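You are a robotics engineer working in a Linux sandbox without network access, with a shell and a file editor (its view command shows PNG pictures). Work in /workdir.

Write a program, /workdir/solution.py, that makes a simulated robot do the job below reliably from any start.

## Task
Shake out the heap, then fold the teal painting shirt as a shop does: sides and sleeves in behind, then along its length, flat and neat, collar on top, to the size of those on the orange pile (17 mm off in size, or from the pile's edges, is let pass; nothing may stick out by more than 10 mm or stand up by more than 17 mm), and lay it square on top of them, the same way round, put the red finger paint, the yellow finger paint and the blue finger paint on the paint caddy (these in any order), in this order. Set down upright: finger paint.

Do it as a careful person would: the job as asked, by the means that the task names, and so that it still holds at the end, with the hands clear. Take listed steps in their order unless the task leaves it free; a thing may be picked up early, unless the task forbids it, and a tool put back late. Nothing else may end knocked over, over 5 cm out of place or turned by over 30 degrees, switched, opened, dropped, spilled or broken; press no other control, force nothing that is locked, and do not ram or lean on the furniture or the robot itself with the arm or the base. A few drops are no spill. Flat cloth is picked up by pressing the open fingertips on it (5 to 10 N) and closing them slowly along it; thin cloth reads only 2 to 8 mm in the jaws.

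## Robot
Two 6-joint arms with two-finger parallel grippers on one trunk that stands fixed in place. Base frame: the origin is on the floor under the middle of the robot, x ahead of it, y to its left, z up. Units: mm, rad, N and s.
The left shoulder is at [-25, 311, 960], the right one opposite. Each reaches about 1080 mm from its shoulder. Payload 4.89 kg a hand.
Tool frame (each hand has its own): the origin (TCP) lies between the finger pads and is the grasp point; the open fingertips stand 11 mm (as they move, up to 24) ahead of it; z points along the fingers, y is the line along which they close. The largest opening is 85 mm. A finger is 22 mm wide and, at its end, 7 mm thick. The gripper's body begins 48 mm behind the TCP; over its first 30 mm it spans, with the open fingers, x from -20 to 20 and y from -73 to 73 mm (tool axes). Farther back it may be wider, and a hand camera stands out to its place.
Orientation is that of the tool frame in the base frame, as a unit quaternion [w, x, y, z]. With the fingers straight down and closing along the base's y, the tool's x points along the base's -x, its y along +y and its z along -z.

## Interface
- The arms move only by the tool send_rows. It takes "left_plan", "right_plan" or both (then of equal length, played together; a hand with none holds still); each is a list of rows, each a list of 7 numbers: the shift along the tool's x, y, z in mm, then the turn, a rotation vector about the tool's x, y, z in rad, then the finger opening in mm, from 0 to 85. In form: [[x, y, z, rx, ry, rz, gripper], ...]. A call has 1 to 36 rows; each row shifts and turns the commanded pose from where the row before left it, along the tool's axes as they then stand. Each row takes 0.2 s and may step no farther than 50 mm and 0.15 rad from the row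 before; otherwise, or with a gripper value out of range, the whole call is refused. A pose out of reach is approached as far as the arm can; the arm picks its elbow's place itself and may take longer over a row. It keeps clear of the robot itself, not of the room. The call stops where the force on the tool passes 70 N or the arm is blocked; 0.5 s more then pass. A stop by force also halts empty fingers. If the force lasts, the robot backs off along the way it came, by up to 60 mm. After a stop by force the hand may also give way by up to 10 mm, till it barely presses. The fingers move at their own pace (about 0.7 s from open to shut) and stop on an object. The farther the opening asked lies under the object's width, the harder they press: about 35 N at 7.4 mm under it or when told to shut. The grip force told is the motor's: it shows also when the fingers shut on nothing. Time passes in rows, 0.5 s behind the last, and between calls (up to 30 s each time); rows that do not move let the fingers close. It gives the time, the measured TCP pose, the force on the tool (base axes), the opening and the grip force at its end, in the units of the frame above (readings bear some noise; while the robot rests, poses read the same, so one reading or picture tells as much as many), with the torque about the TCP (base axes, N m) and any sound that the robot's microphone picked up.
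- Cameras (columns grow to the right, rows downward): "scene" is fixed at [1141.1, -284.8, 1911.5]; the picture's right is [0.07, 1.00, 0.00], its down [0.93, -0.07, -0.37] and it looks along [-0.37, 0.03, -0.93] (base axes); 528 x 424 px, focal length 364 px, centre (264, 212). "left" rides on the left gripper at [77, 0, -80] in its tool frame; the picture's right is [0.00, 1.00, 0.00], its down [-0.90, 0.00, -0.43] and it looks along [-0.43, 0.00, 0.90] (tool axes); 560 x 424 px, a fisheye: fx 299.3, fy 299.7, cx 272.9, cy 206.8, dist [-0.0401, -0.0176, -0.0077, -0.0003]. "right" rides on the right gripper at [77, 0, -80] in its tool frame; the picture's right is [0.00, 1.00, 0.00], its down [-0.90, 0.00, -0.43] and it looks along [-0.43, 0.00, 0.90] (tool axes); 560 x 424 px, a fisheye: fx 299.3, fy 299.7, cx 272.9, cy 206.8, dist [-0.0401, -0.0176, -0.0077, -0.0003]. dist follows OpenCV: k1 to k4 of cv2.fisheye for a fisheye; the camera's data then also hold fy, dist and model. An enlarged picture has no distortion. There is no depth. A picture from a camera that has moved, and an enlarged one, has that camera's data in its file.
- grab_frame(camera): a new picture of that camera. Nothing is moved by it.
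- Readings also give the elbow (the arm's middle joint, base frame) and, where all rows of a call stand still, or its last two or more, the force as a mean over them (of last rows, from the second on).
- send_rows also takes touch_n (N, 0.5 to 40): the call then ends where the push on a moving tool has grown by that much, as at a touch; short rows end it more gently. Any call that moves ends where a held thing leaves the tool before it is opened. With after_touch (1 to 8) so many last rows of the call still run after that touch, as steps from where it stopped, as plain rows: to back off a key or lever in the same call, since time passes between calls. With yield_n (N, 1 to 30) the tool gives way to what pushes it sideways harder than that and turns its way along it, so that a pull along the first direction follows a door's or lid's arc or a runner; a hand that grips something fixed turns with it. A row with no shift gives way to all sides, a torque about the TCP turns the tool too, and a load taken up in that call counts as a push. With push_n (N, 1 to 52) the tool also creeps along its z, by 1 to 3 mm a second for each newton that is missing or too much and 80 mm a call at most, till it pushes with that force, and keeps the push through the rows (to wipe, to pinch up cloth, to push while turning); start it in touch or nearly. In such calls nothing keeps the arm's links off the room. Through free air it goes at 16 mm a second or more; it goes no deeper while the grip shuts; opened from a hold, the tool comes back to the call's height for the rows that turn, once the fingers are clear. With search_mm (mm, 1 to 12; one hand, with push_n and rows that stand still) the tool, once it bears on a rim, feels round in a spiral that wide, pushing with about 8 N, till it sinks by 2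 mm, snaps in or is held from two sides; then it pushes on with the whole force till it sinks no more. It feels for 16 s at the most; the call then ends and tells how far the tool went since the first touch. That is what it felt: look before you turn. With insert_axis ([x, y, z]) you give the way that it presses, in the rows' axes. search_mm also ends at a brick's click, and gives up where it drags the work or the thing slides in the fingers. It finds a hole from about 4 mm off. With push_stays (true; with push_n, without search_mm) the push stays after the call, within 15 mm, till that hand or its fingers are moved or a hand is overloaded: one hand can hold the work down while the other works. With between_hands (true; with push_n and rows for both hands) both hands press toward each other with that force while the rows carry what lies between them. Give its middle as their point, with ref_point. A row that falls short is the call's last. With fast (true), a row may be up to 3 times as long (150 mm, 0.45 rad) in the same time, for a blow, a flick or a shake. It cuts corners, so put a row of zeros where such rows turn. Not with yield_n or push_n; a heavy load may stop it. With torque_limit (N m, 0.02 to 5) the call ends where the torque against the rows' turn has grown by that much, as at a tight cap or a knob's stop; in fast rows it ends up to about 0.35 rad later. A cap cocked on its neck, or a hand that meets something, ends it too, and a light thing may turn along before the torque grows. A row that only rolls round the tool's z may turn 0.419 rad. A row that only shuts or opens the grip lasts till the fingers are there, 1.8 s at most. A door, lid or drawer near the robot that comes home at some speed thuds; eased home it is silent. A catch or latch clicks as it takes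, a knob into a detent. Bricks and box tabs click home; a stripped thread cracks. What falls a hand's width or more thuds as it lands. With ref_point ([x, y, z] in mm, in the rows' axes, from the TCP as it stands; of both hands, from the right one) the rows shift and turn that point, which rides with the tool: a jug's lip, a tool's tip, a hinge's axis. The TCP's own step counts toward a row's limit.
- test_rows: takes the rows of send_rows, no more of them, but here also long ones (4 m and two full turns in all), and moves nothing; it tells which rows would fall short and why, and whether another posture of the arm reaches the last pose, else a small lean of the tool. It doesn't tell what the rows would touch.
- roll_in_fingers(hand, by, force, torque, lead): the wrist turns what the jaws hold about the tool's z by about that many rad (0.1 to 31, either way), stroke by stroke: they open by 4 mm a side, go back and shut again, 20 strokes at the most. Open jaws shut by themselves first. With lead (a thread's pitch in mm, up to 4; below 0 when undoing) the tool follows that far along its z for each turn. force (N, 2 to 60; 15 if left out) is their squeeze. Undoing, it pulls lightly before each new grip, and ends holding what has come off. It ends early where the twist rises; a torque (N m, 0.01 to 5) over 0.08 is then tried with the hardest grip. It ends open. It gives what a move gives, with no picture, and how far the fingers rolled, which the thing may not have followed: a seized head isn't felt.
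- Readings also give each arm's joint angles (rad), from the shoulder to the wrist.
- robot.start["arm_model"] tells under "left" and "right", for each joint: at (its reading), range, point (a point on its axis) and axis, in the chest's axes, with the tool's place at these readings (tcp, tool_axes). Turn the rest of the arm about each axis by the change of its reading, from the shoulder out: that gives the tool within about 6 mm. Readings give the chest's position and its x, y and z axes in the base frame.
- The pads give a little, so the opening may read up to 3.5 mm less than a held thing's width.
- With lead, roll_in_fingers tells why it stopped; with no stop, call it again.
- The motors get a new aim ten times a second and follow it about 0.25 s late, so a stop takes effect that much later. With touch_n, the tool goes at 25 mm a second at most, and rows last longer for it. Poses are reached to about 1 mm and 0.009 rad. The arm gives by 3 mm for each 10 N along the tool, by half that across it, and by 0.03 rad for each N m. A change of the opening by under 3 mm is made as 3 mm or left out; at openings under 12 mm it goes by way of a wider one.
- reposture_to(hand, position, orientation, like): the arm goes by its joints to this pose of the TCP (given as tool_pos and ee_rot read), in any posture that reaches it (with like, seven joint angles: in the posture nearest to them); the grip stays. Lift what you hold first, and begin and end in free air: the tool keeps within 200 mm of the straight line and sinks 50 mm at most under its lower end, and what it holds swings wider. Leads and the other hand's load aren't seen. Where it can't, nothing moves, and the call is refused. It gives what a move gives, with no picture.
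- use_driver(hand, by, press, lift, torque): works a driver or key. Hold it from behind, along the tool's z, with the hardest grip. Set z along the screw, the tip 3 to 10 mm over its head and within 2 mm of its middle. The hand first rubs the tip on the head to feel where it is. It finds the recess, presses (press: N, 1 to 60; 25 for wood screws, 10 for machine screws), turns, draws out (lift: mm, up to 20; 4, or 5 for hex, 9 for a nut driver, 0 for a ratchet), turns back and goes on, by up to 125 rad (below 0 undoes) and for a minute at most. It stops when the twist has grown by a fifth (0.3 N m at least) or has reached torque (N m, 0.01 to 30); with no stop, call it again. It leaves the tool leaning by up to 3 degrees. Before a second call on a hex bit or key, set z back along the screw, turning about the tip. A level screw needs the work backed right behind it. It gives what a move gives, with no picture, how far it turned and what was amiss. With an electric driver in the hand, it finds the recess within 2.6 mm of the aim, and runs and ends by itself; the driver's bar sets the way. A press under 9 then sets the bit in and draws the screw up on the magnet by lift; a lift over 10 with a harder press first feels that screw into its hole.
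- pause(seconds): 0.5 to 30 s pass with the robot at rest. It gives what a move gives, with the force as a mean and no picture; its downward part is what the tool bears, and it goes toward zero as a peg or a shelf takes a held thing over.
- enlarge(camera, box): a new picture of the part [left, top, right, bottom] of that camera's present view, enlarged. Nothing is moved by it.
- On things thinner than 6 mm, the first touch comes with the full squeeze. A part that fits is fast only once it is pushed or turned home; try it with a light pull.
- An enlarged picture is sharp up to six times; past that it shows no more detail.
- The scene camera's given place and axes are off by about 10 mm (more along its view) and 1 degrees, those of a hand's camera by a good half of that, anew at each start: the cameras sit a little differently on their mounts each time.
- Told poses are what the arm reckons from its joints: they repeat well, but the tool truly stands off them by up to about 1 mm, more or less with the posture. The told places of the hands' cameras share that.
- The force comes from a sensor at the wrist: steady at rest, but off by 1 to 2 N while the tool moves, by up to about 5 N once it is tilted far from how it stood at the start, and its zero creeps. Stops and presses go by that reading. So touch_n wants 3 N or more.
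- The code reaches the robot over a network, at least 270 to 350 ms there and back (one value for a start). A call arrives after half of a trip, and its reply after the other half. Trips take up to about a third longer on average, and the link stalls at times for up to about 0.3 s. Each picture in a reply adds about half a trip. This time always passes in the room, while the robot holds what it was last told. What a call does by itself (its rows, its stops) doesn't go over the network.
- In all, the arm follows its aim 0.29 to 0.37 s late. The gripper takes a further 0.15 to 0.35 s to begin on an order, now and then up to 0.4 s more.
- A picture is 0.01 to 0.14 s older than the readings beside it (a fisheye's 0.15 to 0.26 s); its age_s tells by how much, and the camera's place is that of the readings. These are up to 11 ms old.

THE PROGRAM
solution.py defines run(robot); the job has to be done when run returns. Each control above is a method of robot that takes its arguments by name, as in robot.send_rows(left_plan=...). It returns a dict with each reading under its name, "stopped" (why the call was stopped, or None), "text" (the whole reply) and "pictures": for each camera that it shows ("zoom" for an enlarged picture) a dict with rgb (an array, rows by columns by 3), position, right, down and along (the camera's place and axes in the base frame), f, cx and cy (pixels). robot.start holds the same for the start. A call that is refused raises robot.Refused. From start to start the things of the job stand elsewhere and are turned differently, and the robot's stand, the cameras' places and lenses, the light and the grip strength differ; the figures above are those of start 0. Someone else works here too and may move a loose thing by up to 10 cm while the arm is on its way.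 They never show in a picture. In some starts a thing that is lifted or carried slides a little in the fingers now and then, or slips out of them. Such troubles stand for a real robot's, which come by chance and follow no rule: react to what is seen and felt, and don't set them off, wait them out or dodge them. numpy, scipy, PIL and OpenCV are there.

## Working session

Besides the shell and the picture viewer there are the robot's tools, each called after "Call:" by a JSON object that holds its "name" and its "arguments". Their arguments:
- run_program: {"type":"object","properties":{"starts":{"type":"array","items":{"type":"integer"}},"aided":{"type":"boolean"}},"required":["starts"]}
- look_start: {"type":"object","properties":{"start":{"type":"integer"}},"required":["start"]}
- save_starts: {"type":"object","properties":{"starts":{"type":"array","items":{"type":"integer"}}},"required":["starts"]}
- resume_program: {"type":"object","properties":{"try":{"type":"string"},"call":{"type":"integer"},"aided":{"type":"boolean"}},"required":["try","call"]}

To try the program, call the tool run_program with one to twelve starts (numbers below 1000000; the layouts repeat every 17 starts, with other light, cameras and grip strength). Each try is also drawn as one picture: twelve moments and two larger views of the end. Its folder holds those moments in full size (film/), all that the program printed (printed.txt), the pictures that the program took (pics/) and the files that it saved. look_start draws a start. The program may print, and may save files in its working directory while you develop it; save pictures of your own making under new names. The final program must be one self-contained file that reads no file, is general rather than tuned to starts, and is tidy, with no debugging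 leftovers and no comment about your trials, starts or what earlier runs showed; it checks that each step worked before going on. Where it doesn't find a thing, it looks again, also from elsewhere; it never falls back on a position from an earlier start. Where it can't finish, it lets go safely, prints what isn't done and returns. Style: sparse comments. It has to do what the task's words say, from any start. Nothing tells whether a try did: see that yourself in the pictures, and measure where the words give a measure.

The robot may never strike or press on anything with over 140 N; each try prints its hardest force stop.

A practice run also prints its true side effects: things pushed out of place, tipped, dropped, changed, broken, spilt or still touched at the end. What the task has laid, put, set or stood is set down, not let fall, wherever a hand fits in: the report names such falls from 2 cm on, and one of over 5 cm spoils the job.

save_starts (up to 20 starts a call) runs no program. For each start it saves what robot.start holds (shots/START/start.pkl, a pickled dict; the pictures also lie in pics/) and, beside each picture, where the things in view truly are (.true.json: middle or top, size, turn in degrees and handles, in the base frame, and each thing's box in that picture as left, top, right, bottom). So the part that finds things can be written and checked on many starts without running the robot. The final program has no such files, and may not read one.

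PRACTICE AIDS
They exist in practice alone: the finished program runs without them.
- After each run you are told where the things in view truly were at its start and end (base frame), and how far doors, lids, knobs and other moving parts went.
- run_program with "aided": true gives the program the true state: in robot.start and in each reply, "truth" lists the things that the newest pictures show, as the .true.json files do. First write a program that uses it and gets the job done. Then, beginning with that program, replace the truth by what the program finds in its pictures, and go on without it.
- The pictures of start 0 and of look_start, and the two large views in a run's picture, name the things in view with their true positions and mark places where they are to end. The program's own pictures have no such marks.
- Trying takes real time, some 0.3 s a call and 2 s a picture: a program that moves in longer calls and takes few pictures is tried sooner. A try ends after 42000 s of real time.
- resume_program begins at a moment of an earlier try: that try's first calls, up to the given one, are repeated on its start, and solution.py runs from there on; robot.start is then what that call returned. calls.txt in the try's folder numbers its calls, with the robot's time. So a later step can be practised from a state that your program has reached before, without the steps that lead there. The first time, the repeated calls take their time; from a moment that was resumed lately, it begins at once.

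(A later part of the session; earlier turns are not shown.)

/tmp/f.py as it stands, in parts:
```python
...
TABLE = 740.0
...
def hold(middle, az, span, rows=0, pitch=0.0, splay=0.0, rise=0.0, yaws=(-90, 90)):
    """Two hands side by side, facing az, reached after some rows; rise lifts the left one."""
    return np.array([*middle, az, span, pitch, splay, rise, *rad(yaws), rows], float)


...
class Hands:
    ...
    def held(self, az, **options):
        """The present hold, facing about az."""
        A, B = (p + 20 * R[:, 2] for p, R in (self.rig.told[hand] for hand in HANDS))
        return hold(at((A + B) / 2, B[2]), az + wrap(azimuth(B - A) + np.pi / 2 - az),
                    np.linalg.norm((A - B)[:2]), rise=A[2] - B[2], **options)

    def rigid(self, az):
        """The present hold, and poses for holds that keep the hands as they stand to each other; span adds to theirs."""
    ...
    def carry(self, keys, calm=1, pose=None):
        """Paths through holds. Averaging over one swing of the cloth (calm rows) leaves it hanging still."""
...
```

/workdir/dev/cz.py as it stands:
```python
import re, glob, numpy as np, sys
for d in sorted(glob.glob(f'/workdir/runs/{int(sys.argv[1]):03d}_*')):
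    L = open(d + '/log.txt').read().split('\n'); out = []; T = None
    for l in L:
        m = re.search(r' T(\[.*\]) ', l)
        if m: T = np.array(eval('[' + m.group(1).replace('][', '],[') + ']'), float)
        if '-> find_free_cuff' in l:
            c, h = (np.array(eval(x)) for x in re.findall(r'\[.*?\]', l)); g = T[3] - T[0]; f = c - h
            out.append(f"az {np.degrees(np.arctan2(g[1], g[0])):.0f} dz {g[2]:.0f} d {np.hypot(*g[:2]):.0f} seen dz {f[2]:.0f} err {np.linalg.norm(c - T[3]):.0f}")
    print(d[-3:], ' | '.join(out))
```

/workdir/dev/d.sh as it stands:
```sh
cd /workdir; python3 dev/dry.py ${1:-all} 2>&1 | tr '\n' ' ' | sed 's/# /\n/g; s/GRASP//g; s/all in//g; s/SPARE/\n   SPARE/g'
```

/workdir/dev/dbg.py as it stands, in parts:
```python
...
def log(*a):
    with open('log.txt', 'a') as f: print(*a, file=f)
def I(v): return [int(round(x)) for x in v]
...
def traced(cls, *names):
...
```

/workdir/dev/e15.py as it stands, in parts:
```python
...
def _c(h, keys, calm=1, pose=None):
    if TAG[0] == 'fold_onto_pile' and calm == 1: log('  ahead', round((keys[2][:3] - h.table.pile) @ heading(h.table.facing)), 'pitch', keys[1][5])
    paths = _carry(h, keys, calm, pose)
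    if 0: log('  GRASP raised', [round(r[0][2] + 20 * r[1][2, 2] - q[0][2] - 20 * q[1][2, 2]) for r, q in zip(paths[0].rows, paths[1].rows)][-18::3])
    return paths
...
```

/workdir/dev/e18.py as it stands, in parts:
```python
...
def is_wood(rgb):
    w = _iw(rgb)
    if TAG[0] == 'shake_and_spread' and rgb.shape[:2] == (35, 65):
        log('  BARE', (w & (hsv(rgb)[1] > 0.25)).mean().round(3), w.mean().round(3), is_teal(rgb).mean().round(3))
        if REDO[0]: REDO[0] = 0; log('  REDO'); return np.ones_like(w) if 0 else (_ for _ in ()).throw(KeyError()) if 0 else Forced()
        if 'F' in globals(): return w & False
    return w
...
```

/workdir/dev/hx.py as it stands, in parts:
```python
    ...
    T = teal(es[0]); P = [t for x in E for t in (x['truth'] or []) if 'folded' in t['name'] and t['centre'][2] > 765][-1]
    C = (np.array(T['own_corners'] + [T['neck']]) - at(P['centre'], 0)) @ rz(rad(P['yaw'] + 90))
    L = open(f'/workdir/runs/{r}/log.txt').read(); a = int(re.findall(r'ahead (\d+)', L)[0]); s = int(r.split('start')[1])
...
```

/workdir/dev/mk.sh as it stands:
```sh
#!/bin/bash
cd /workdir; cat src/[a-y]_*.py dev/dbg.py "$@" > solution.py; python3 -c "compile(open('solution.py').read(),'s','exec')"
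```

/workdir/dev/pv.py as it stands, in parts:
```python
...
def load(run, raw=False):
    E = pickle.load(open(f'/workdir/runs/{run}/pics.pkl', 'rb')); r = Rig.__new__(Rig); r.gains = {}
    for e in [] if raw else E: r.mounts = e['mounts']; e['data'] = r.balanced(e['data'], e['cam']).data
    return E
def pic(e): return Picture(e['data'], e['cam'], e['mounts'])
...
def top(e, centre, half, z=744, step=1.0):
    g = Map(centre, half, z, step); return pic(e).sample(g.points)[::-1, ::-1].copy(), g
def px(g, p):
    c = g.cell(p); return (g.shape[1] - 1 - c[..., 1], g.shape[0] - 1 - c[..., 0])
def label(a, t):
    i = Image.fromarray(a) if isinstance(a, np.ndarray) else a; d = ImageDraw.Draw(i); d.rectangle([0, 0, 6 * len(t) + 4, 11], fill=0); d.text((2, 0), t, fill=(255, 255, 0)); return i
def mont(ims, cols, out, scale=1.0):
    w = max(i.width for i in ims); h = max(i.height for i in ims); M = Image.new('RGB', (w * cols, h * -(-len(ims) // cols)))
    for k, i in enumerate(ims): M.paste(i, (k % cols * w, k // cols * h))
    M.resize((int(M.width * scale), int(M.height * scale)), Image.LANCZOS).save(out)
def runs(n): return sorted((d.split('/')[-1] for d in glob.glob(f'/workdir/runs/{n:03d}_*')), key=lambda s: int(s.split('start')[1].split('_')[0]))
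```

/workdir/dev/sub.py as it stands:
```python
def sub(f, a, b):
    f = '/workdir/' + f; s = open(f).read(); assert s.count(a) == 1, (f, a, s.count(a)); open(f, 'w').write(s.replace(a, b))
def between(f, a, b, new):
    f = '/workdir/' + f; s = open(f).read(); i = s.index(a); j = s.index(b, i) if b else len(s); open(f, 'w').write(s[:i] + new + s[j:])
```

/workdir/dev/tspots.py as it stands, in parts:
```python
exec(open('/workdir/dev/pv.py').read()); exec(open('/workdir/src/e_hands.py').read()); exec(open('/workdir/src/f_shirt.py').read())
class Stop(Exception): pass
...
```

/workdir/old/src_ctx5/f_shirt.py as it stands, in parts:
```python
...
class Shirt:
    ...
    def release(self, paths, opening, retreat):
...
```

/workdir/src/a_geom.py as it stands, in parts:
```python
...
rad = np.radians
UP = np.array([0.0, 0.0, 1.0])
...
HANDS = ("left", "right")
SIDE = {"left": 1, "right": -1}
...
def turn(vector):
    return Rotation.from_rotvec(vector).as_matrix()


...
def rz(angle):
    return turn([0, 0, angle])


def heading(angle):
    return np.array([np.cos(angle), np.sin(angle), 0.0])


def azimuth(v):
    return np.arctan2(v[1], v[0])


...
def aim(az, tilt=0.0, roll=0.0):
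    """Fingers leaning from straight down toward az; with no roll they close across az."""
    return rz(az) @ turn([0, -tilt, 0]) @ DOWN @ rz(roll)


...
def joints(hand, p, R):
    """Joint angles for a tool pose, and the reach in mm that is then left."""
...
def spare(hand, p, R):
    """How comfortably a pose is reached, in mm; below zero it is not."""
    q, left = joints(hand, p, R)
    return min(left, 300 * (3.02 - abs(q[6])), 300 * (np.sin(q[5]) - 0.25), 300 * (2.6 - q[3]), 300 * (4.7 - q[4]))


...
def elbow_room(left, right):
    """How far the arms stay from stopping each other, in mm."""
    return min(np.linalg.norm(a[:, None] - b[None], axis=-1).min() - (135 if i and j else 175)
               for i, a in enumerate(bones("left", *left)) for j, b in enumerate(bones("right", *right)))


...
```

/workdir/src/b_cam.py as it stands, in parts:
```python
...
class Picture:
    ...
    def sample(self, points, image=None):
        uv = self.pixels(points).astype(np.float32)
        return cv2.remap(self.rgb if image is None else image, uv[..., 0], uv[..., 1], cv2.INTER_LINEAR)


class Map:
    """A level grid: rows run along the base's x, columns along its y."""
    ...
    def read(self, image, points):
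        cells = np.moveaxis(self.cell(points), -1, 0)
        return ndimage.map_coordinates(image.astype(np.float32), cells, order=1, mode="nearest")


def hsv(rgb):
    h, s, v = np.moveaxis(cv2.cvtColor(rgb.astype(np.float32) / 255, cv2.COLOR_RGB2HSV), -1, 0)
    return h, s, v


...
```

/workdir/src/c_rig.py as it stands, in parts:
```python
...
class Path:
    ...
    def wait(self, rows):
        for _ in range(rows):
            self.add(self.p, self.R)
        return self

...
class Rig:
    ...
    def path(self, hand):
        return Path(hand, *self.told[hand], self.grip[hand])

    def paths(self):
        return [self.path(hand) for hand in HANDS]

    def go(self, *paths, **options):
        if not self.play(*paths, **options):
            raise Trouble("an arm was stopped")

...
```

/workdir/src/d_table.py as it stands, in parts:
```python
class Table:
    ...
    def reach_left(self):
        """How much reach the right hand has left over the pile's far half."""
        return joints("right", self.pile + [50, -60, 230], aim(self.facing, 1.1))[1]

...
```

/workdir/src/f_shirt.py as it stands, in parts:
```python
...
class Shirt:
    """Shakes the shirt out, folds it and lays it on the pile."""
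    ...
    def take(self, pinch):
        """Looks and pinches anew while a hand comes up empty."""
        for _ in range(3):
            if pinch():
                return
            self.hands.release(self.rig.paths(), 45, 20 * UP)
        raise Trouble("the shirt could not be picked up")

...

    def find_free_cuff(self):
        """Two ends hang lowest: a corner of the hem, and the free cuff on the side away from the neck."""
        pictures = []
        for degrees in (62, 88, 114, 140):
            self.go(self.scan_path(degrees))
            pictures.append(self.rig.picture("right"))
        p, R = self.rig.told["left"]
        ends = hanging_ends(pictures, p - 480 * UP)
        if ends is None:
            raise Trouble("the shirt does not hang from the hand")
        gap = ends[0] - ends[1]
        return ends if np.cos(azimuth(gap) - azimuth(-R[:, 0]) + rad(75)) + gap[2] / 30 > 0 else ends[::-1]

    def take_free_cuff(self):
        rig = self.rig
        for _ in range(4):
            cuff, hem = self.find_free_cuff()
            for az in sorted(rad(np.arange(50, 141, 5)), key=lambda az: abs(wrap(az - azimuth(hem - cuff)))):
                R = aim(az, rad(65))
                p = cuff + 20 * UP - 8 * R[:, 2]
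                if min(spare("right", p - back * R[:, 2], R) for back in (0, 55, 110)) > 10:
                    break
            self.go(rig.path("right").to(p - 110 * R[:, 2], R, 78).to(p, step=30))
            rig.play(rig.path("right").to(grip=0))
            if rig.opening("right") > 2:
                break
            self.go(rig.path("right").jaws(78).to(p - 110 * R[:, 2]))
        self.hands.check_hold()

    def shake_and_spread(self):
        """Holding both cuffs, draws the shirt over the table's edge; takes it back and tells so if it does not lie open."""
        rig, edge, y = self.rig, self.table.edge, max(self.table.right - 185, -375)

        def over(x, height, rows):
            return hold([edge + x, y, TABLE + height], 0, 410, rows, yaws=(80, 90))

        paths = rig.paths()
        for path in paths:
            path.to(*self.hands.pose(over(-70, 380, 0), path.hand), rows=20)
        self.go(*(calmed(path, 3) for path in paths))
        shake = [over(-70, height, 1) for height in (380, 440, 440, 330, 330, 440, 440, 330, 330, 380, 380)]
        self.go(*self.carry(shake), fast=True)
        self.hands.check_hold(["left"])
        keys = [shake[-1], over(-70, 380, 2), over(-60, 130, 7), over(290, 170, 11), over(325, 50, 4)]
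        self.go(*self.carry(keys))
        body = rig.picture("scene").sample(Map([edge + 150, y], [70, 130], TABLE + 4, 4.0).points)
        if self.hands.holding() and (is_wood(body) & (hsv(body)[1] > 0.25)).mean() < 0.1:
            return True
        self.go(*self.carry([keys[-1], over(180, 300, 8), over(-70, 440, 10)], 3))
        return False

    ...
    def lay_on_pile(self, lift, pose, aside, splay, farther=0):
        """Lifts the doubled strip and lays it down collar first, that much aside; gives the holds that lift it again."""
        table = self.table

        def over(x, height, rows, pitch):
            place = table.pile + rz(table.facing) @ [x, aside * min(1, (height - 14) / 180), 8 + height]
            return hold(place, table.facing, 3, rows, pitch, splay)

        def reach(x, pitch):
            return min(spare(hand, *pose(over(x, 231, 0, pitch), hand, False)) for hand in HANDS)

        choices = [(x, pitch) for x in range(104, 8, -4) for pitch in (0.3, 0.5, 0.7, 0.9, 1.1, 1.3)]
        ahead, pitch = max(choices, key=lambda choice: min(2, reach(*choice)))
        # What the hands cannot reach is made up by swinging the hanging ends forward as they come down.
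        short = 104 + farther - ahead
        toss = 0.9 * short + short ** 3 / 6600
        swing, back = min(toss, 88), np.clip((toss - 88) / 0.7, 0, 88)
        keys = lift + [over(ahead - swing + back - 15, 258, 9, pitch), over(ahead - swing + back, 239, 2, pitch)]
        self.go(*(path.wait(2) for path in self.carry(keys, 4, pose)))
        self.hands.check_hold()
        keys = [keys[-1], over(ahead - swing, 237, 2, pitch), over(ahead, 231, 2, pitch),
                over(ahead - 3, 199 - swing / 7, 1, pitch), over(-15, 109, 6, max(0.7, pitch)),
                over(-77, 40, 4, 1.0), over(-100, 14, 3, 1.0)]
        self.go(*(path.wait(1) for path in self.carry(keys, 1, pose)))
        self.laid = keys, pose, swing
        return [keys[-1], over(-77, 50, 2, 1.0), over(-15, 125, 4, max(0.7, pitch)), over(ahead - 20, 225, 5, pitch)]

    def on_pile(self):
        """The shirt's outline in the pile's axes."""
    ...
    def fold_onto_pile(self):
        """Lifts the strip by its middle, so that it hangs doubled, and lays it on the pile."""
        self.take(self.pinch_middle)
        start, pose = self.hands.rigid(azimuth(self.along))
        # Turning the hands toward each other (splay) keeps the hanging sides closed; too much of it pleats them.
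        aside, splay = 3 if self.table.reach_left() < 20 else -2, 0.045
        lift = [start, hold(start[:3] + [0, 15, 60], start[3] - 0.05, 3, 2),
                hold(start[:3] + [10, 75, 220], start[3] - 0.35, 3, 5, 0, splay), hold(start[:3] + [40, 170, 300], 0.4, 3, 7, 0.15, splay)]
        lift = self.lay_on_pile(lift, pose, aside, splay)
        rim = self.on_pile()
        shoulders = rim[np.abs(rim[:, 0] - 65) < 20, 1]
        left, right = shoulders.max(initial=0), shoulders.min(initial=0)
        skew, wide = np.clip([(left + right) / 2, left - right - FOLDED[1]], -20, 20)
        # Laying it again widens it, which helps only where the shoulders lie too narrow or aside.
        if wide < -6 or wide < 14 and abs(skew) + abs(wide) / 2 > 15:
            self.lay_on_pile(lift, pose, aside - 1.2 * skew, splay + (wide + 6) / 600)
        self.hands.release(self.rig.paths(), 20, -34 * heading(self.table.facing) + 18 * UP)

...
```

```bash
cd /workdir; sed -i "s/c, h = (np.array(eval(x)) for x in re.findall(r'\\\\\[.\*?\\\\\]', l))/c, h = np.array(re.findall(r'-?\\\\d+\\\\.\\\\d*', l + ' ' + L[L.index(l) + 1])[:6], float).reshape(2, 3)/" dev/cz.py; python3 dev/cz.py 41; grep -A14 "== fold_onto_pile" runs/041_start390/log.txt | cut -c1-200; grep -A3 "== fold_onto_pile" runs/036_start339/log.txt runs/036_start356/log.txt runs/035_start305/log.txt runs/035_start322/log.txt | grep spots | cut -c1-200;  grep -h "^edge" runs/041_start390/log.txt runs/036_start339/log.txt runs/036_start356/log.txt runs/035_start305/log.txt runs/035_start322/log.txt
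```

```text
374 az -3 dz 23 d 88 seen dz 12 err 16 | az -125 dz 26 d 44 seen dz 2 err 20 | az -164 dz 27 d 41 seen dz 6 err 17
375 az -24 dz 19 d 110 seen dz 5 err 16
376 az -19 dz 22 d 78 seen dz 8 err 15 | az -69 dz 26 d 45 seen dz 12 err 13 | az 180 dz 19 d 63 seen dz -6 err 64
377 az -2 dz 17 d 74 seen dz 5 err 18
378 az -54 dz 21 d 74 seen dz 1 err 23 | az -61 dz 24 d 74 seen dz 6 err 22
381 az -28 dz 21 d 78 seen dz 6 err 15
383 az -12 dz 17 d 70 seen dz 3 err 15 | az -51 dz 20 d 75 seen dz 1 err 14
384 az -105 dz 27 d 70 seen dz 17 err 24
385 az -54 dz 18 d 76 seen dz 6 err 14 | az -153 dz 22 d 58 seen dz 4 err 20
387 az -10 dz 20 d 106 seen dz 20 err 11 | az -43 dz 24 d 80 seen dz 7 err 14
389 az -96 dz 23 d 77 seen dz 4 err 18 | az -161 dz 23 d 75 seen dz 8 err 22 | az -120 dz 27 d 73 seen dz 7 err 20
390 az -89 dz 28 d 95 seen dz 10 err 19
== fold_onto_pile
  spots ('left', [698, -82, 744], 'az', 0, 'tilt', 30) ('right', [776, -82, 744], 'az', 0, 'tilt', 25)
60 send r3 t=160.3 |l[693,-83,806]F[-1,2,-2]o53.6|r[775,-82,807]F[0,-1,-2]o53.6
61 send r19 t=162.6 |l[695,-84,767]F[-2,3,6]o54.0|r[774,-83,766]F[-1,-1,2]o54.0 T[697,-262,748][749,-279,742][668,43,746][774,55,745][733,135,742] 0.47 765
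62 send r20 t=164.1 |l[695,-84,767]F[-2,3,6]o54.0|r[774,-82,766]F[-2,-2,6]o54.0
63 send r43 t=166.9 |l[695,-84,770]F[1,1,6]o29.3|r[776,-82,769]F[-3,-1,7]o30.0 T[699,-254,748][749,-267,742][668,31,744][774,43,745][733,123,742] 0.44 766
64 send r59 t=170.1 |l[694,-84,770]F[0,2,7]o6.5|r[777,-84,770]F[-2,-3,9]o4.8 T[692,-242,747][745,-258,742][667,23,743][773,35,745][732,114,742] 0.4 770
65 send r137 t=177.1 |l[967,261,1030]F[-3,0,-7]o4.8|r[945,180,1029]F[2,2,1]o4.4 T[999,252,847][995,208,838][998,253,885][993,174,894][1020,212,832] 0.11 1034
66 grab r6 t=None  T[1001,252,847][997,208,838][1000,253,885][994,174,894][1021,212,832] 0.11 1034
  ahead 24 pitch 1.1
67 send r107 t=182.4 |l[847,290,807]F[-3,0,-5]o4.8|r[826,208,806]F[2,1,2]o4.4 T[999,250,791][998,205,790][973,255,796][964,179,806][1038,204,783] 0.25 830
  LAID 100 -90 far 106 top 830.0
  NUDGE -16 0
  ahead -15 pitch 1.0
69 send r149 t=189.8 |l[848,289,807]F[-3,-1,-4]o4.8|r[826,207,806]F[3,1,2]o4.4 T[999,243,786][994,196,788][970,242,799][964,168,804][1032,194,783] 0.25 833
runs/036_start339/log.txt-  spots ('left', [695, -82, 744], 'az', 0, 'tilt', 30) ('right', [773, -82, 744], 'az', 0, 'tilt', 25)
runs/036_start356/log.txt-  spots ('left', [695, -89, 744], 'az', 0, 'tilt', 25) ('right', [773, -89, 744], 'az', 0, 'tilt', 30)
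runs/035_start305/log.txt-  spots ('left', [695, -89, 744], 'az', 0, 'tilt', 25) ('right', [773, -89, 744], 'az', 0, 'tilt', 30)
runs/035_start322/log.txt-  spots ('left', [693, -86, 744], 'az', 1, 'tilt', 30) ('right', [771, -85, 744], 'az', 1, 'tilt', 25)
edge 641.0 right 93 pile [948, 219, 774] -16.5
edge 641.0 right 94 pile [946, 221, 774] -16.0
edge 641.0 right 94 pile [946, 219, 774] -16.3
edge 640.0 right 95 pile [947, 219, 774] -16.5
edge 641.0 right 97 pile [946, 218, 774] -16.4
```

```bash
cd /workdir; python3 - <<'E'
exec(open('/workdir/dev/pv.py').read())
def test(pile, facing, tl, tr):
    az = np.pi / 2; held = {'left': (np.array([698., -82, 744]), aim(0, rad(tl))), 'right': (np.array([776., -82, 744]), aim(0, rad(tr)))}
    centre = (held['left'][0] + held['right'][0]) / 2
    def pose(x, h, pitch, hand, extra):
        key = np.array(pile, float) + rz(facing) @ [x, 3, 8 + h]
        P = key + rz(facing - az) @ (held[hand][0] - centre)
        R = rz(facing) @ turn([0, -pitch, 0]) @ turn([-0.045 * SIDE[hand], 0, 0]) @ rz(-az) @ held[hand][1]
        R = rz(extra) @ R
        return P - 20 * R[:, 2], R
    for extra in (0, 10, 20, 30, 40):
        best = max(((x, p) for x in range(130, 8, -2) for p in (0.7, 0.9, 1.1, 1.3, 1.5) if spare('right', *pose(x, 231, p, 'right', rad(extra))) > 2), default=None)
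        print(tr, extra, best, best and joints('right', *pose(best[0], 231, best[1], 'right', rad(extra)))[0].round(2), best and round(elbow_room(pose(best[0], 231, best[1], 'left', 0), pose(best[0], 231, best[1], 'right', rad(extra)))))
test([947, 219, 774], rad(-16.3), 30, -25); test([947, 219, 774], rad(-16.3), 25, -30);test([947, 219, 774], rad(-16.3), 25, -45); test([901, 204, 774], rad(13), 25, -30); test([926, 199, 774], rad(1), 25, -30)
E
```

```text
-25 0 (34, 1.1) [0.51 1.41 0.   0.15 2.71 1.82 1.91] 28
-25 10 (52, 1.1) [0.45 1.41 0.   0.17 2.73 1.6  1.81] 39
-25 20 (60, 1.3) [0.4  1.48 0.   0.14 2.95 1.42 1.66] 51
-25 30 (54, 1.3) [0.36 1.47 0.   0.16 2.95 1.2  1.6 ] 61
-25 40 (38, 1.3) [0.32 1.47 0.   0.16 2.91 1.   1.54] 69
-30 0 (46, 1.1) [0.48 1.42 0.   0.17 2.76 1.7  1.89] 28
-30 10 (58, 1.1) [0.42 1.42 0.   0.16 2.76 1.49 1.8 ] 39
-30 20 (58, 1.3) [0.38 1.48 0.   0.15 2.97 1.31 1.66] 50
-30 30 (46, 1.3) [0.34 1.47 0.   0.17 2.95 1.1  1.6 ] 60
-30 40 (26, 1.3) [0.31 1.48 0.   0.14 2.9  0.9  1.53] 68
-45 0 (60, 1.1) [0.39 1.44 0.   0.18 2.87 1.37 1.86] 46
-45 10 (54, 1.1) [0.35 1.45 0.   0.15 2.83 1.16 1.79] 55
-45 20 (36, 1.1) [0.32 1.44 0.   0.17 2.8  0.97 1.71] 63
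-45 30 (12, 1.1) [0.29 1.44 0.   0.16 2.72 0.79 1.61] 70
-45 40 None None None
-30 0 (68, 1.3) [0.36 1.48 0.   0.15 2.95 1.13 1.61] 28
-30 10 (54, 1.1) [0.32 1.42 0.   0.15 2.64 0.93 1.52] 39
-30 20 (34, 1.1) [0.28 1.39 0.   0.19 2.56 0.75 1.38] 49
-30 30 (14, 1.1) [0.26 1.39 0.   0.16 2.37 0.59 1.18] 57
-30 40 None None None
-30 0 (68, 1.3) [0.39 1.47 0.   0.18 2.98 1.36 1.67] 28
-30 10 (62, 1.3) [0.34 1.47 0.   0.17 2.96 1.14 1.61] 40
-30 20 (48, 1.1) [0.3  1.42 0.   0.15 2.65 0.94 1.53] 49
-30 30 (28, 1.1) [0.27 1.41 0.   0.17 2.56 0.77 1.4 ] 57
-30 40 None None None
```

```bash
cd /workdir; cat dev/rs.py; cat dev/dryr.py; sed -n 58,70p runs/041_start390/calls.txt; python3 dev/cz.py 36; python3 dev/cz.py 35;  python3 dev/cz.py 34
```

```text
"""rs.py run: prints a restore() for resuming that run."""
exec(open('/workdir/dev/pv.py').read()); import re
r = sys.argv[1]; E = load(r); m = re.search(r'edge ([\d.]+) right \S+ pile (\[.*?\])', open(f'/workdir/runs/{r}/log.txt').read())
print(f'''def restore(robot):
    rig = Rig(robot); rig.mounts.update({{k: np.array(v) for k, v in { {k: v.round(5).tolist() for k, v in E[-1]["mounts"].items()} }.items()}})
    t = Table(rig); t.edge = {m[1]}; t.pile = np.array({m[2]}, float); t.find_pile(); return Shirt(rig, t)
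''')
"""dryr.py layout: dry run of a resumed experiment."""
import sys; L = int(sys.argv[1]); sys.argv = ['', '99']
exec(open('/workdir/dev/dry.py').read().split("for s in (range")[0])
open('log.txt', 'w').close(); g = {}; exec(src, g); F = Fake(L); g['F'] = F; g['LAYOUT'] = L; exec(open('/workdir/dev/hook.py').read(), g)
_r = g['restore']
def restore(robot):
    s = _r(robot); s.table.clear_view(); g['LEFTY'][0] = s.table.right - 30; open('log.txt', 'w').close(); return s
g['restore'] = restore; g['state'] = g['widths'] = lambda *a: None; g['run'](F)
print('t', round(F.t), ''.join('\n' + l[:170].rstrip() for l in open('log.txt') if any(w in l for w in ('SPARE', 'SHORT', 'TROUBLE', 'spots'))))
58 155.3 s enlarge
59 155.9 s enlarge
60 160.3 s send_rows
61 162.6 s send_rows
62 164.1 s send_rows
63 166.9 s send_rows
64 170.1 s send_rows
65 177.1 s send_rows
66 177.4 s grab_frame
67 182.4 s send_rows
68 182.8 s enlarge
69 189.8 s send_rows
70 190.1 s enlarge
323 az -6 dz 17 d 89 seen dz 5 err 14
324 az -13 dz 19 d 99 seen dz 7 err 13
325 az -20 dz 23 d 86 seen dz 9 err 19
327 az -14 dz 21 d 96 seen dz 7 err 14
328 az -64 dz 20 d 75 seen dz 10 err 17
330 az -38 dz 19 d 72 seen dz 2 err 29
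333 az -68 dz 22 d 73 seen dz 7 err 18
336 az -22 dz 20 d 115 seen dz 17 err 8
338 az -81 dz 27 d 91 seen dz 10 err 17
339 az -27 dz 22 d 95 seen dz 10 err 16
353 az -10 dz 17 d 81 seen dz 3 err 14
356 az -12 dz 23 d 72 seen dz 12 err 21
290 az -34 dz 20 d 88 seen dz 9 err 15
291 az -46 dz 27 d 75 seen dz 15 err 16
292 az -24 dz 18 d 104 seen dz 8 err 15
293 az -19 dz 22 d 92 seen dz 9 err 16
295 az 5 dz 20 d 113 seen dz 7 err 18
296 az -12 dz 22 d 77 seen dz 10 err 17
302 az -13 dz 18 d 114 seen dz 6 err 14
305 az -100 dz 32 d 97 seen dz 12 err 22
307 az -94 dz 28 d 80 seen dz 11 err 19
313 az -7 dz 20 d 87 seen dz 7 err 14
319 az -84 dz 19 d 90 seen dz 4 err 18
322 az -8 dz 24 d 74 seen dz 9 err 16
272 az 4 dz 23 d 79 seen dz 9 err 14
273 az -94 dz 28 d 76 seen dz 11 err 20
274 az -84 dz 25 d 71 seen dz 7 err 31
275 az -48 dz 24 d 72 seen dz 11 err 17
276 az -155 dz 39 d 70 seen dz 21 err 18
277 az -102 dz 24 d 73 seen dz 12 err 19
278 az -35 dz 21 d 85 seen dz 6 err 19
279 az -18 dz 22 d 90 seen dz 6 err 22
281 az -104 dz 27 d 74 seen dz 16 err 14
284 az -82 dz 29 d 69 seen dz 14 err 18
285 az -19 dz 20 d 73 seen dz 3 err 18
288 az -34 dz 25 d 71 seen dz 13 err 17
```

```bash
cd /workdir; cat > dev/bw.py <<'E'
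exec(open('/workdir/dev/pv.py').read()); import re
ims = []
for r in runs(41):
    E = load(r); m = re.search(r'edge ([\d.]+) right (\S+)', open(f'/workdir/runs/{r}/log.txt').read()); edge = float(m[1]); y = max(float(m[2]) - 185, -375); out = []
    for e in [e for e in E if e['tag'] == 'shake_and_spread']:
        p = pic(e); o = []
        for c, h in ((150, [70, 130]), (170, [50, 130]), (160, [40, 130])):
            b = p.sample(Map([edge + c, y], h, TABLE + 4, 4.0).points); o.append(f"{(is_wood(b) & (hsv(b)[1] > .25)).mean():.2f}/{is_wood(b).mean():.2f}")
        out.append(' '.join(o)); rgb, g = top(e, [edge + 170, y], [210, 260], step=2.0); im = label(rgb, r[9:])
        ImageDraw.Draw(im).rectangle([*px(g, np.array([edge + 220, y + 130])), *px(g, np.array([edge + 120, y - 130]))], outline='yellow'); ims.append(im)
    print(r[9:], ' | '.join(out))
mont(ims, 6, '/workdir/pics/st.png', 0.85)
E
python3 dev/bw.py
```

```text
374 0.12/0.13 0.00/0.00 0.00/0.00 | 0.13/0.14 0.00/0.00 0.00/0.00 | 0.09/0.09 0.00/0.00 0.00/0.00
375 0.07/0.08 0.00/0.00 0.00/0.00
376 0.14/0.14 0.00/0.00 0.00/0.00 | 0.12/0.12 0.00/0.00 0.00/0.00 | 0.34/0.34 0.10/0.10 0.12/0.12
377 0.09/0.10 0.00/0.00 0.00/0.00
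378 0.12/0.12 0.00/0.00 0.00/0.00 | 0.06/0.06 0.00/0.00 0.00/0.00
381 0.10/0.11 0.00/0.01 0.00/0.01
383 0.07/0.08 0.00/0.00 0.00/0.00 | 0.08/0.08 0.00/0.00 0.00/0.00
384 0.06/0.06 0.01/0.01 0.01/0.01
385 0.13/0.14 0.00/0.00 0.00/0.00 | 0.08/0.09 0.00/0.00 0.00/0.00
387 0.09/0.09 0.00/0.00 0.00/0.00 | 0.05/0.05 0.00/0.00 0.00/0.00
389 0.12/0.12 0.00/0.00 0.00/0.00 | 0.11/0.11 0.00/0.00 0.00/0.00 | 0.06/0.06 0.00/0.00 0.00/0.00
390 0.04/0.04 0.00/0.00 0.00/0.00
```

View /workdir/pics/st.png

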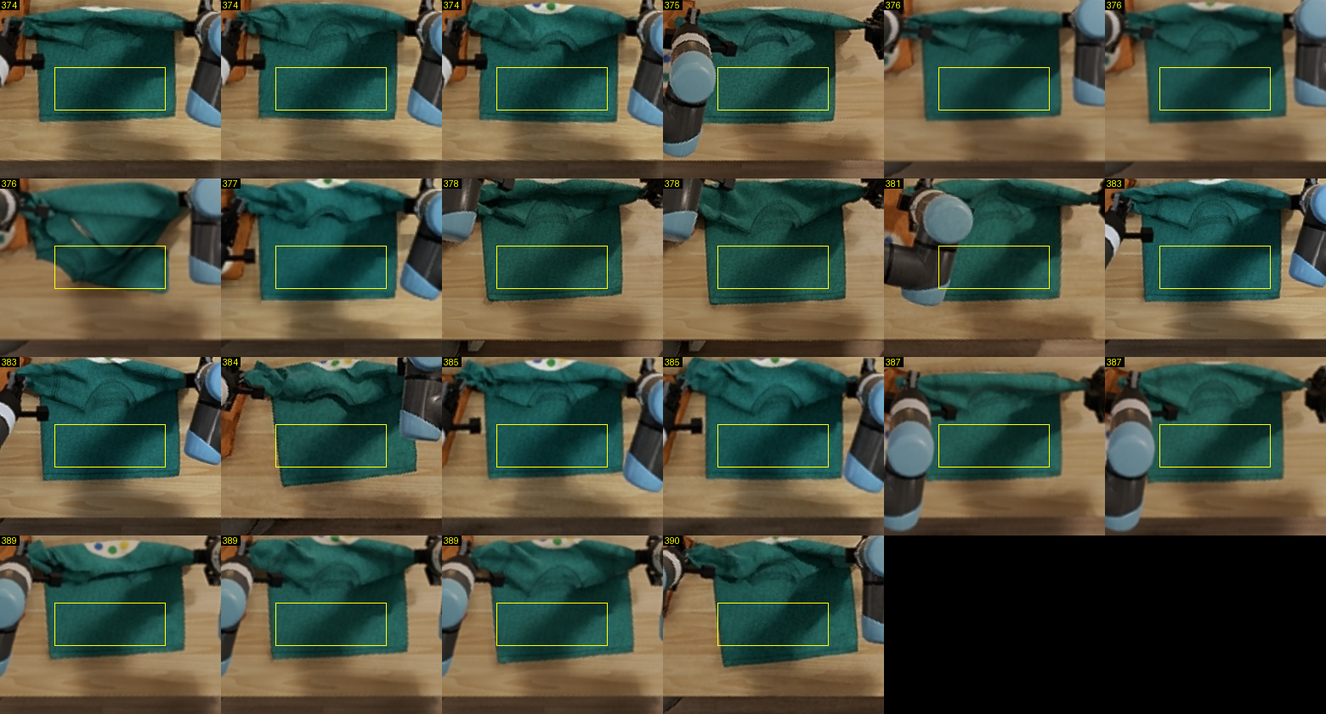

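```bash
cd /workdir; sed -i 's/((150, \[70, 130\]), (170, \[50, 130\]), (160, \[40, 130\]))/((135, [30, 132]), (140, [28, 132]))/' dev/bw.py; python3 dev/bw.py; python3 - <<'E'
exec(open('/workdir/dev/sub.py').read())
f = 'src/f_shirt.py'
sub(f, 'Map([edge + 150, y], [70, 130], TABLE + 4, 4.0)', 'Map([edge + 140, y], [28, 132], TABLE + 4, 4.0)')
sub(f, '(is_wood(body) & (hsv(body)[1] > 0.25)).mean() < 0.1', 'is_wood(body).mean() < 0.1')
sub(f, 'def find_free_cuff(self):', 'def find_free_cuff(self, twist):')
sub(f, 'the free cuff on the side away from the neck."""', 'the free cuff, which lies about twist round from the hand."""')
sub(f, 'azimuth(-R[:, 0]) + rad(75))', 'azimuth(-R[:, 0]) - twist)')
sub(f, 'def take_free_cuff(self):', 'def take_free_cuff(self, twist):')
sub(f, 'self.find_free_cuff()', 'self.find_free_cuff(twist)')
sub(f, '''        for _ in range(3):
            self.take_free_cuff()
''', '''        # Once it has been spread, the shirt hangs turned further round.
        for twist in rad([-75, -135, -135, -165]):
            self.take_free_cuff(twist)
''')
sub(f, '        self.laid = keys, pose, swing\n', '')
sub(f, 'aside, splay = 3 if self.table.reach_left() < 20 else -2, 0.045', 'aside, splay = np.interp(self.table.reach_left(), [-70, -30, 20, 50], [-1, 5, 5, -3]), 0.045')
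E
cat > dev/e19.py <<'E'
# toss landing experiment
_on = Shirt.on_pile
def _o(s):
    old = TAG[0]; TAG[0] = 'laid'; rim = _on(s); TAG[0] = old; y = rim[np.abs(rim[:, 0] - 65) < 20, 1]; T = getattr(s.rig, 'truth', None)
    C = I(((np.array(T['own_corners'] + [T['neck']]) - s.table.pile) @ heading(s.table.facing))) if T else 0
    log('  LAID', round(y.max()), round(y.min()), 'far', round(rim[:, 0].max()), 'top', T and T['top_z'], str(C).replace(' ', '')); return rim
Shirt.on_pile = _o
def lay(self, lift, pose, aside, splay, V):
    table = self.table
    def over(x, height, rows, pitch):
        place = table.pile + rz(table.facing) @ [x, aside * min(1, (height - 14) / 180), 8 + height]
        return hold(place, table.facing, 3, rows, pitch, splay)
    def reach(x, pitch):
        return min(spare(hand, *pose(over(x, 231, 0, pitch), hand, False)) for hand in HANDS)
    choices = [(x, pitch) for x in range(104, 8, -4) for pitch in (0.3, 0.5, 0.7, 0.9, 1.1, 1.3)]
    ahead, pitch = max(choices, key=lambda choice: min(2, reach(*choice)))
    short = 104 - ahead
    toss = 0.9 * short + short ** 3 / 6600
    swing, back = min(toss, 88), np.clip((toss - 88) / 0.7, 0, 88)
    keys = lift + [over(ahead - swing + back - 15, 258, 9, pitch), over(ahead - swing + back, 239, 2, pitch)]
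    self.go(*(path.wait(2) for path in self.carry(keys, 4, pose)))
    H = min(199, 105 + ahead) if V else 199 - swing / 7; log('  VAR', V, 'a', ahead)
    if V == 3: H = min(199, 90 + ahead)
    n = 1 if V in (0, 2) else int(np.ceil((231 - H) / 48))
    keys = [keys[-1], over(ahead - swing, 237, 2, pitch), over(ahead, 231, 2, pitch), over(ahead - 3, H, n, pitch)]
    if V == 1 and n == 2: keys[-1:] = [over(ahead - 1, 184, 1, pitch), over(ahead - 3, H, 1, pitch)]
    if V == 3: keys[-1] = over(ahead - 3, H, 1, pitch)
    keys += [over(-15, 109, 6 if V == 0 else max(3, round((H - 109) / 15)), max(0.7, pitch)), over(-77, 40, 4, 1.0), over(-100, 14, 3, 1.0)]
    self.go(*(path.wait(1) for path in self.carry(keys, 1, pose)), **({'fast': True} if V > 1 else {}))
    self.on_pile(); self.over = over
    return [keys[-1], over(-77, 50, 2, 1.0), over(-15, 125, 4, max(0.7, pitch)), over(ahead - 20, 225, 5, pitch)]
def _fold(self):
    self.take(self.pinch_middle)
    start, pose = self.hands.rigid(azimuth(self.along))
    aside, splay = np.interp(self.table.reach_left(), [-70, -30, 20, 50], [-1, 5, 5, -3]), 0.045
    lift = [start, hold(start[:3] + [0, 15, 60], start[3] - 0.05, 3, 2),
            hold(start[:3] + [10, 75, 220], start[3] - 0.35, 3, 5, 0, splay), hold(start[:3] + [40, 170, 300], 0.4, 3, 7, 0.15, splay)]
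    first = 1 + int(self.table.overview.rgb.sum()) % 2
    for V in (first, 3 - first, 3, 0): lift = lay(self, lift, pose, aside, splay, V)
    self.go(*(p.wait(1) for p in self.carry([lift[0], self.over(-109, 14, 3, 1.0)], 1, pose))); log('  VAR pull'); self.on_pile()
    self.hands.release(self.rig.paths(), 20, -34 * heading(self.table.facing) + 18 * UP)
Shirt.fold_onto_pile = _fold; traced(Shirt, 'fold_onto_pile')
_iw = is_wood
def is_wood(rgb):
    w = _iw(rgb)
    if TAG[0] == 'shake_and_spread' and rgb.shape[:2] == (14, 66):
        log('  BARE', w.mean().round(3))
        if 'F' in globals(): return w & False
    return w
PAINT = ()
stereo = lambda *a: None
E
dev/mk.sh dev/e15.py dev/e19.py; dev/d.sh 16,1,7,13,4,2,0| sed 's/ahead -\?[0-9]* pitch [0-9.]*//g' | cut -c1-250; python3 -c "print([391+k for k in (16,33,50,67,84,1,18,7,24,4,13,2)])"
```

```text
374 0.00/0.00 0.00/0.00 | 0.00/0.00 0.00/0.00 | 0.00/0.00 0.00/0.00
375 0.00/0.00 0.00/0.00
376 0.00/0.00 0.00/0.00 | 0.00/0.00 0.00/0.00 | 0.37/0.37 0.28/0.28
377 0.00/0.00 0.00/0.00
378 0.00/0.00 0.00/0.00 | 0.00/0.00 0.00/0.00
381 0.00/0.00 0.00/0.00
383 0.00/0.00 0.00/0.00 | 0.00/0.00 0.00/0.00
384 0.03/0.03 0.02/0.02
385 0.00/0.00 0.00/0.00 | 0.00/0.00 0.00/0.00
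387 0.00/0.00 0.00/0.00 | 0.00/0.00 0.00/0.00
389 0.00/0.00 0.00/0.00 | 0.00/0.00 0.00/0.00 | 0.00/0.00 0.00/0.00
390 0.02/0.02 0.01/0.01
Traceback (most recent call last):   File "/workdir/dev/dry.py", line 24, in <module>     open('log.txt', 'w').close(); g = {}; exec(src, g); F = Fake(s); g['F'] = F; g['LAYOUT'] = s; exec(open('/workdir/dev/hook.py').read(), g); g['run'](F)         
[407, 424, 441, 458, 475, 392, 409, 398, 415, 395, 404, 393]
```

```bash
cd /workdir; python3 dev/dry.py 16 2>&1 | tail -12 | cut -c1-200
```

```text
Traceback (most recent call last):
  File "/workdir/dev/dry.py", line 24, in <module>
    open('log.txt', 'w').close(); g = {}; exec(src, g); F = Fake(s); g['F'] = F; g['LAYOUT'] = s; exec(open('/workdir/dev/hook.py').read(), g); g['run'](F)
                                                                                                                                                ~~~~~~~~^^^
  File "<string>", line 1530, in run
  File "<string>", line 1476, in f
  File "<string>", line 1577, in _fold
  File "<string>", line 1519, in _c
IndexError: list index out of range
```

```bash
cd /workdir; sed -i "s/if TAG\[0\] == 'fold_onto_pile' and calm == 1: log/if TAG[0] == 'fold_onto_pile' and calm == 1 and len(keys) > 2: log/" dev/e15.py; dev/mk.sh dev/e15.py dev/e19.py; dev/d.sh 16,1,7,13,4,2,0| sed 's/ahead -\?[0-9]* pitch [0-9.]*//g' | cut -c1-250
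```

```text
16 t 196   tilts [30, 25]     far -75          
1 t 195   tilts [25, 30]     far -24          
7 t 194   tilts [25, 30]     far 10          
13 t 196   tilts [25, 30]     far -12          
4 t 196   tilts [25, 30]     far 22          
2 t 195   tilts [25, 30]     far 29          
0 t 197   tilts [25, 30]     far 144          
```

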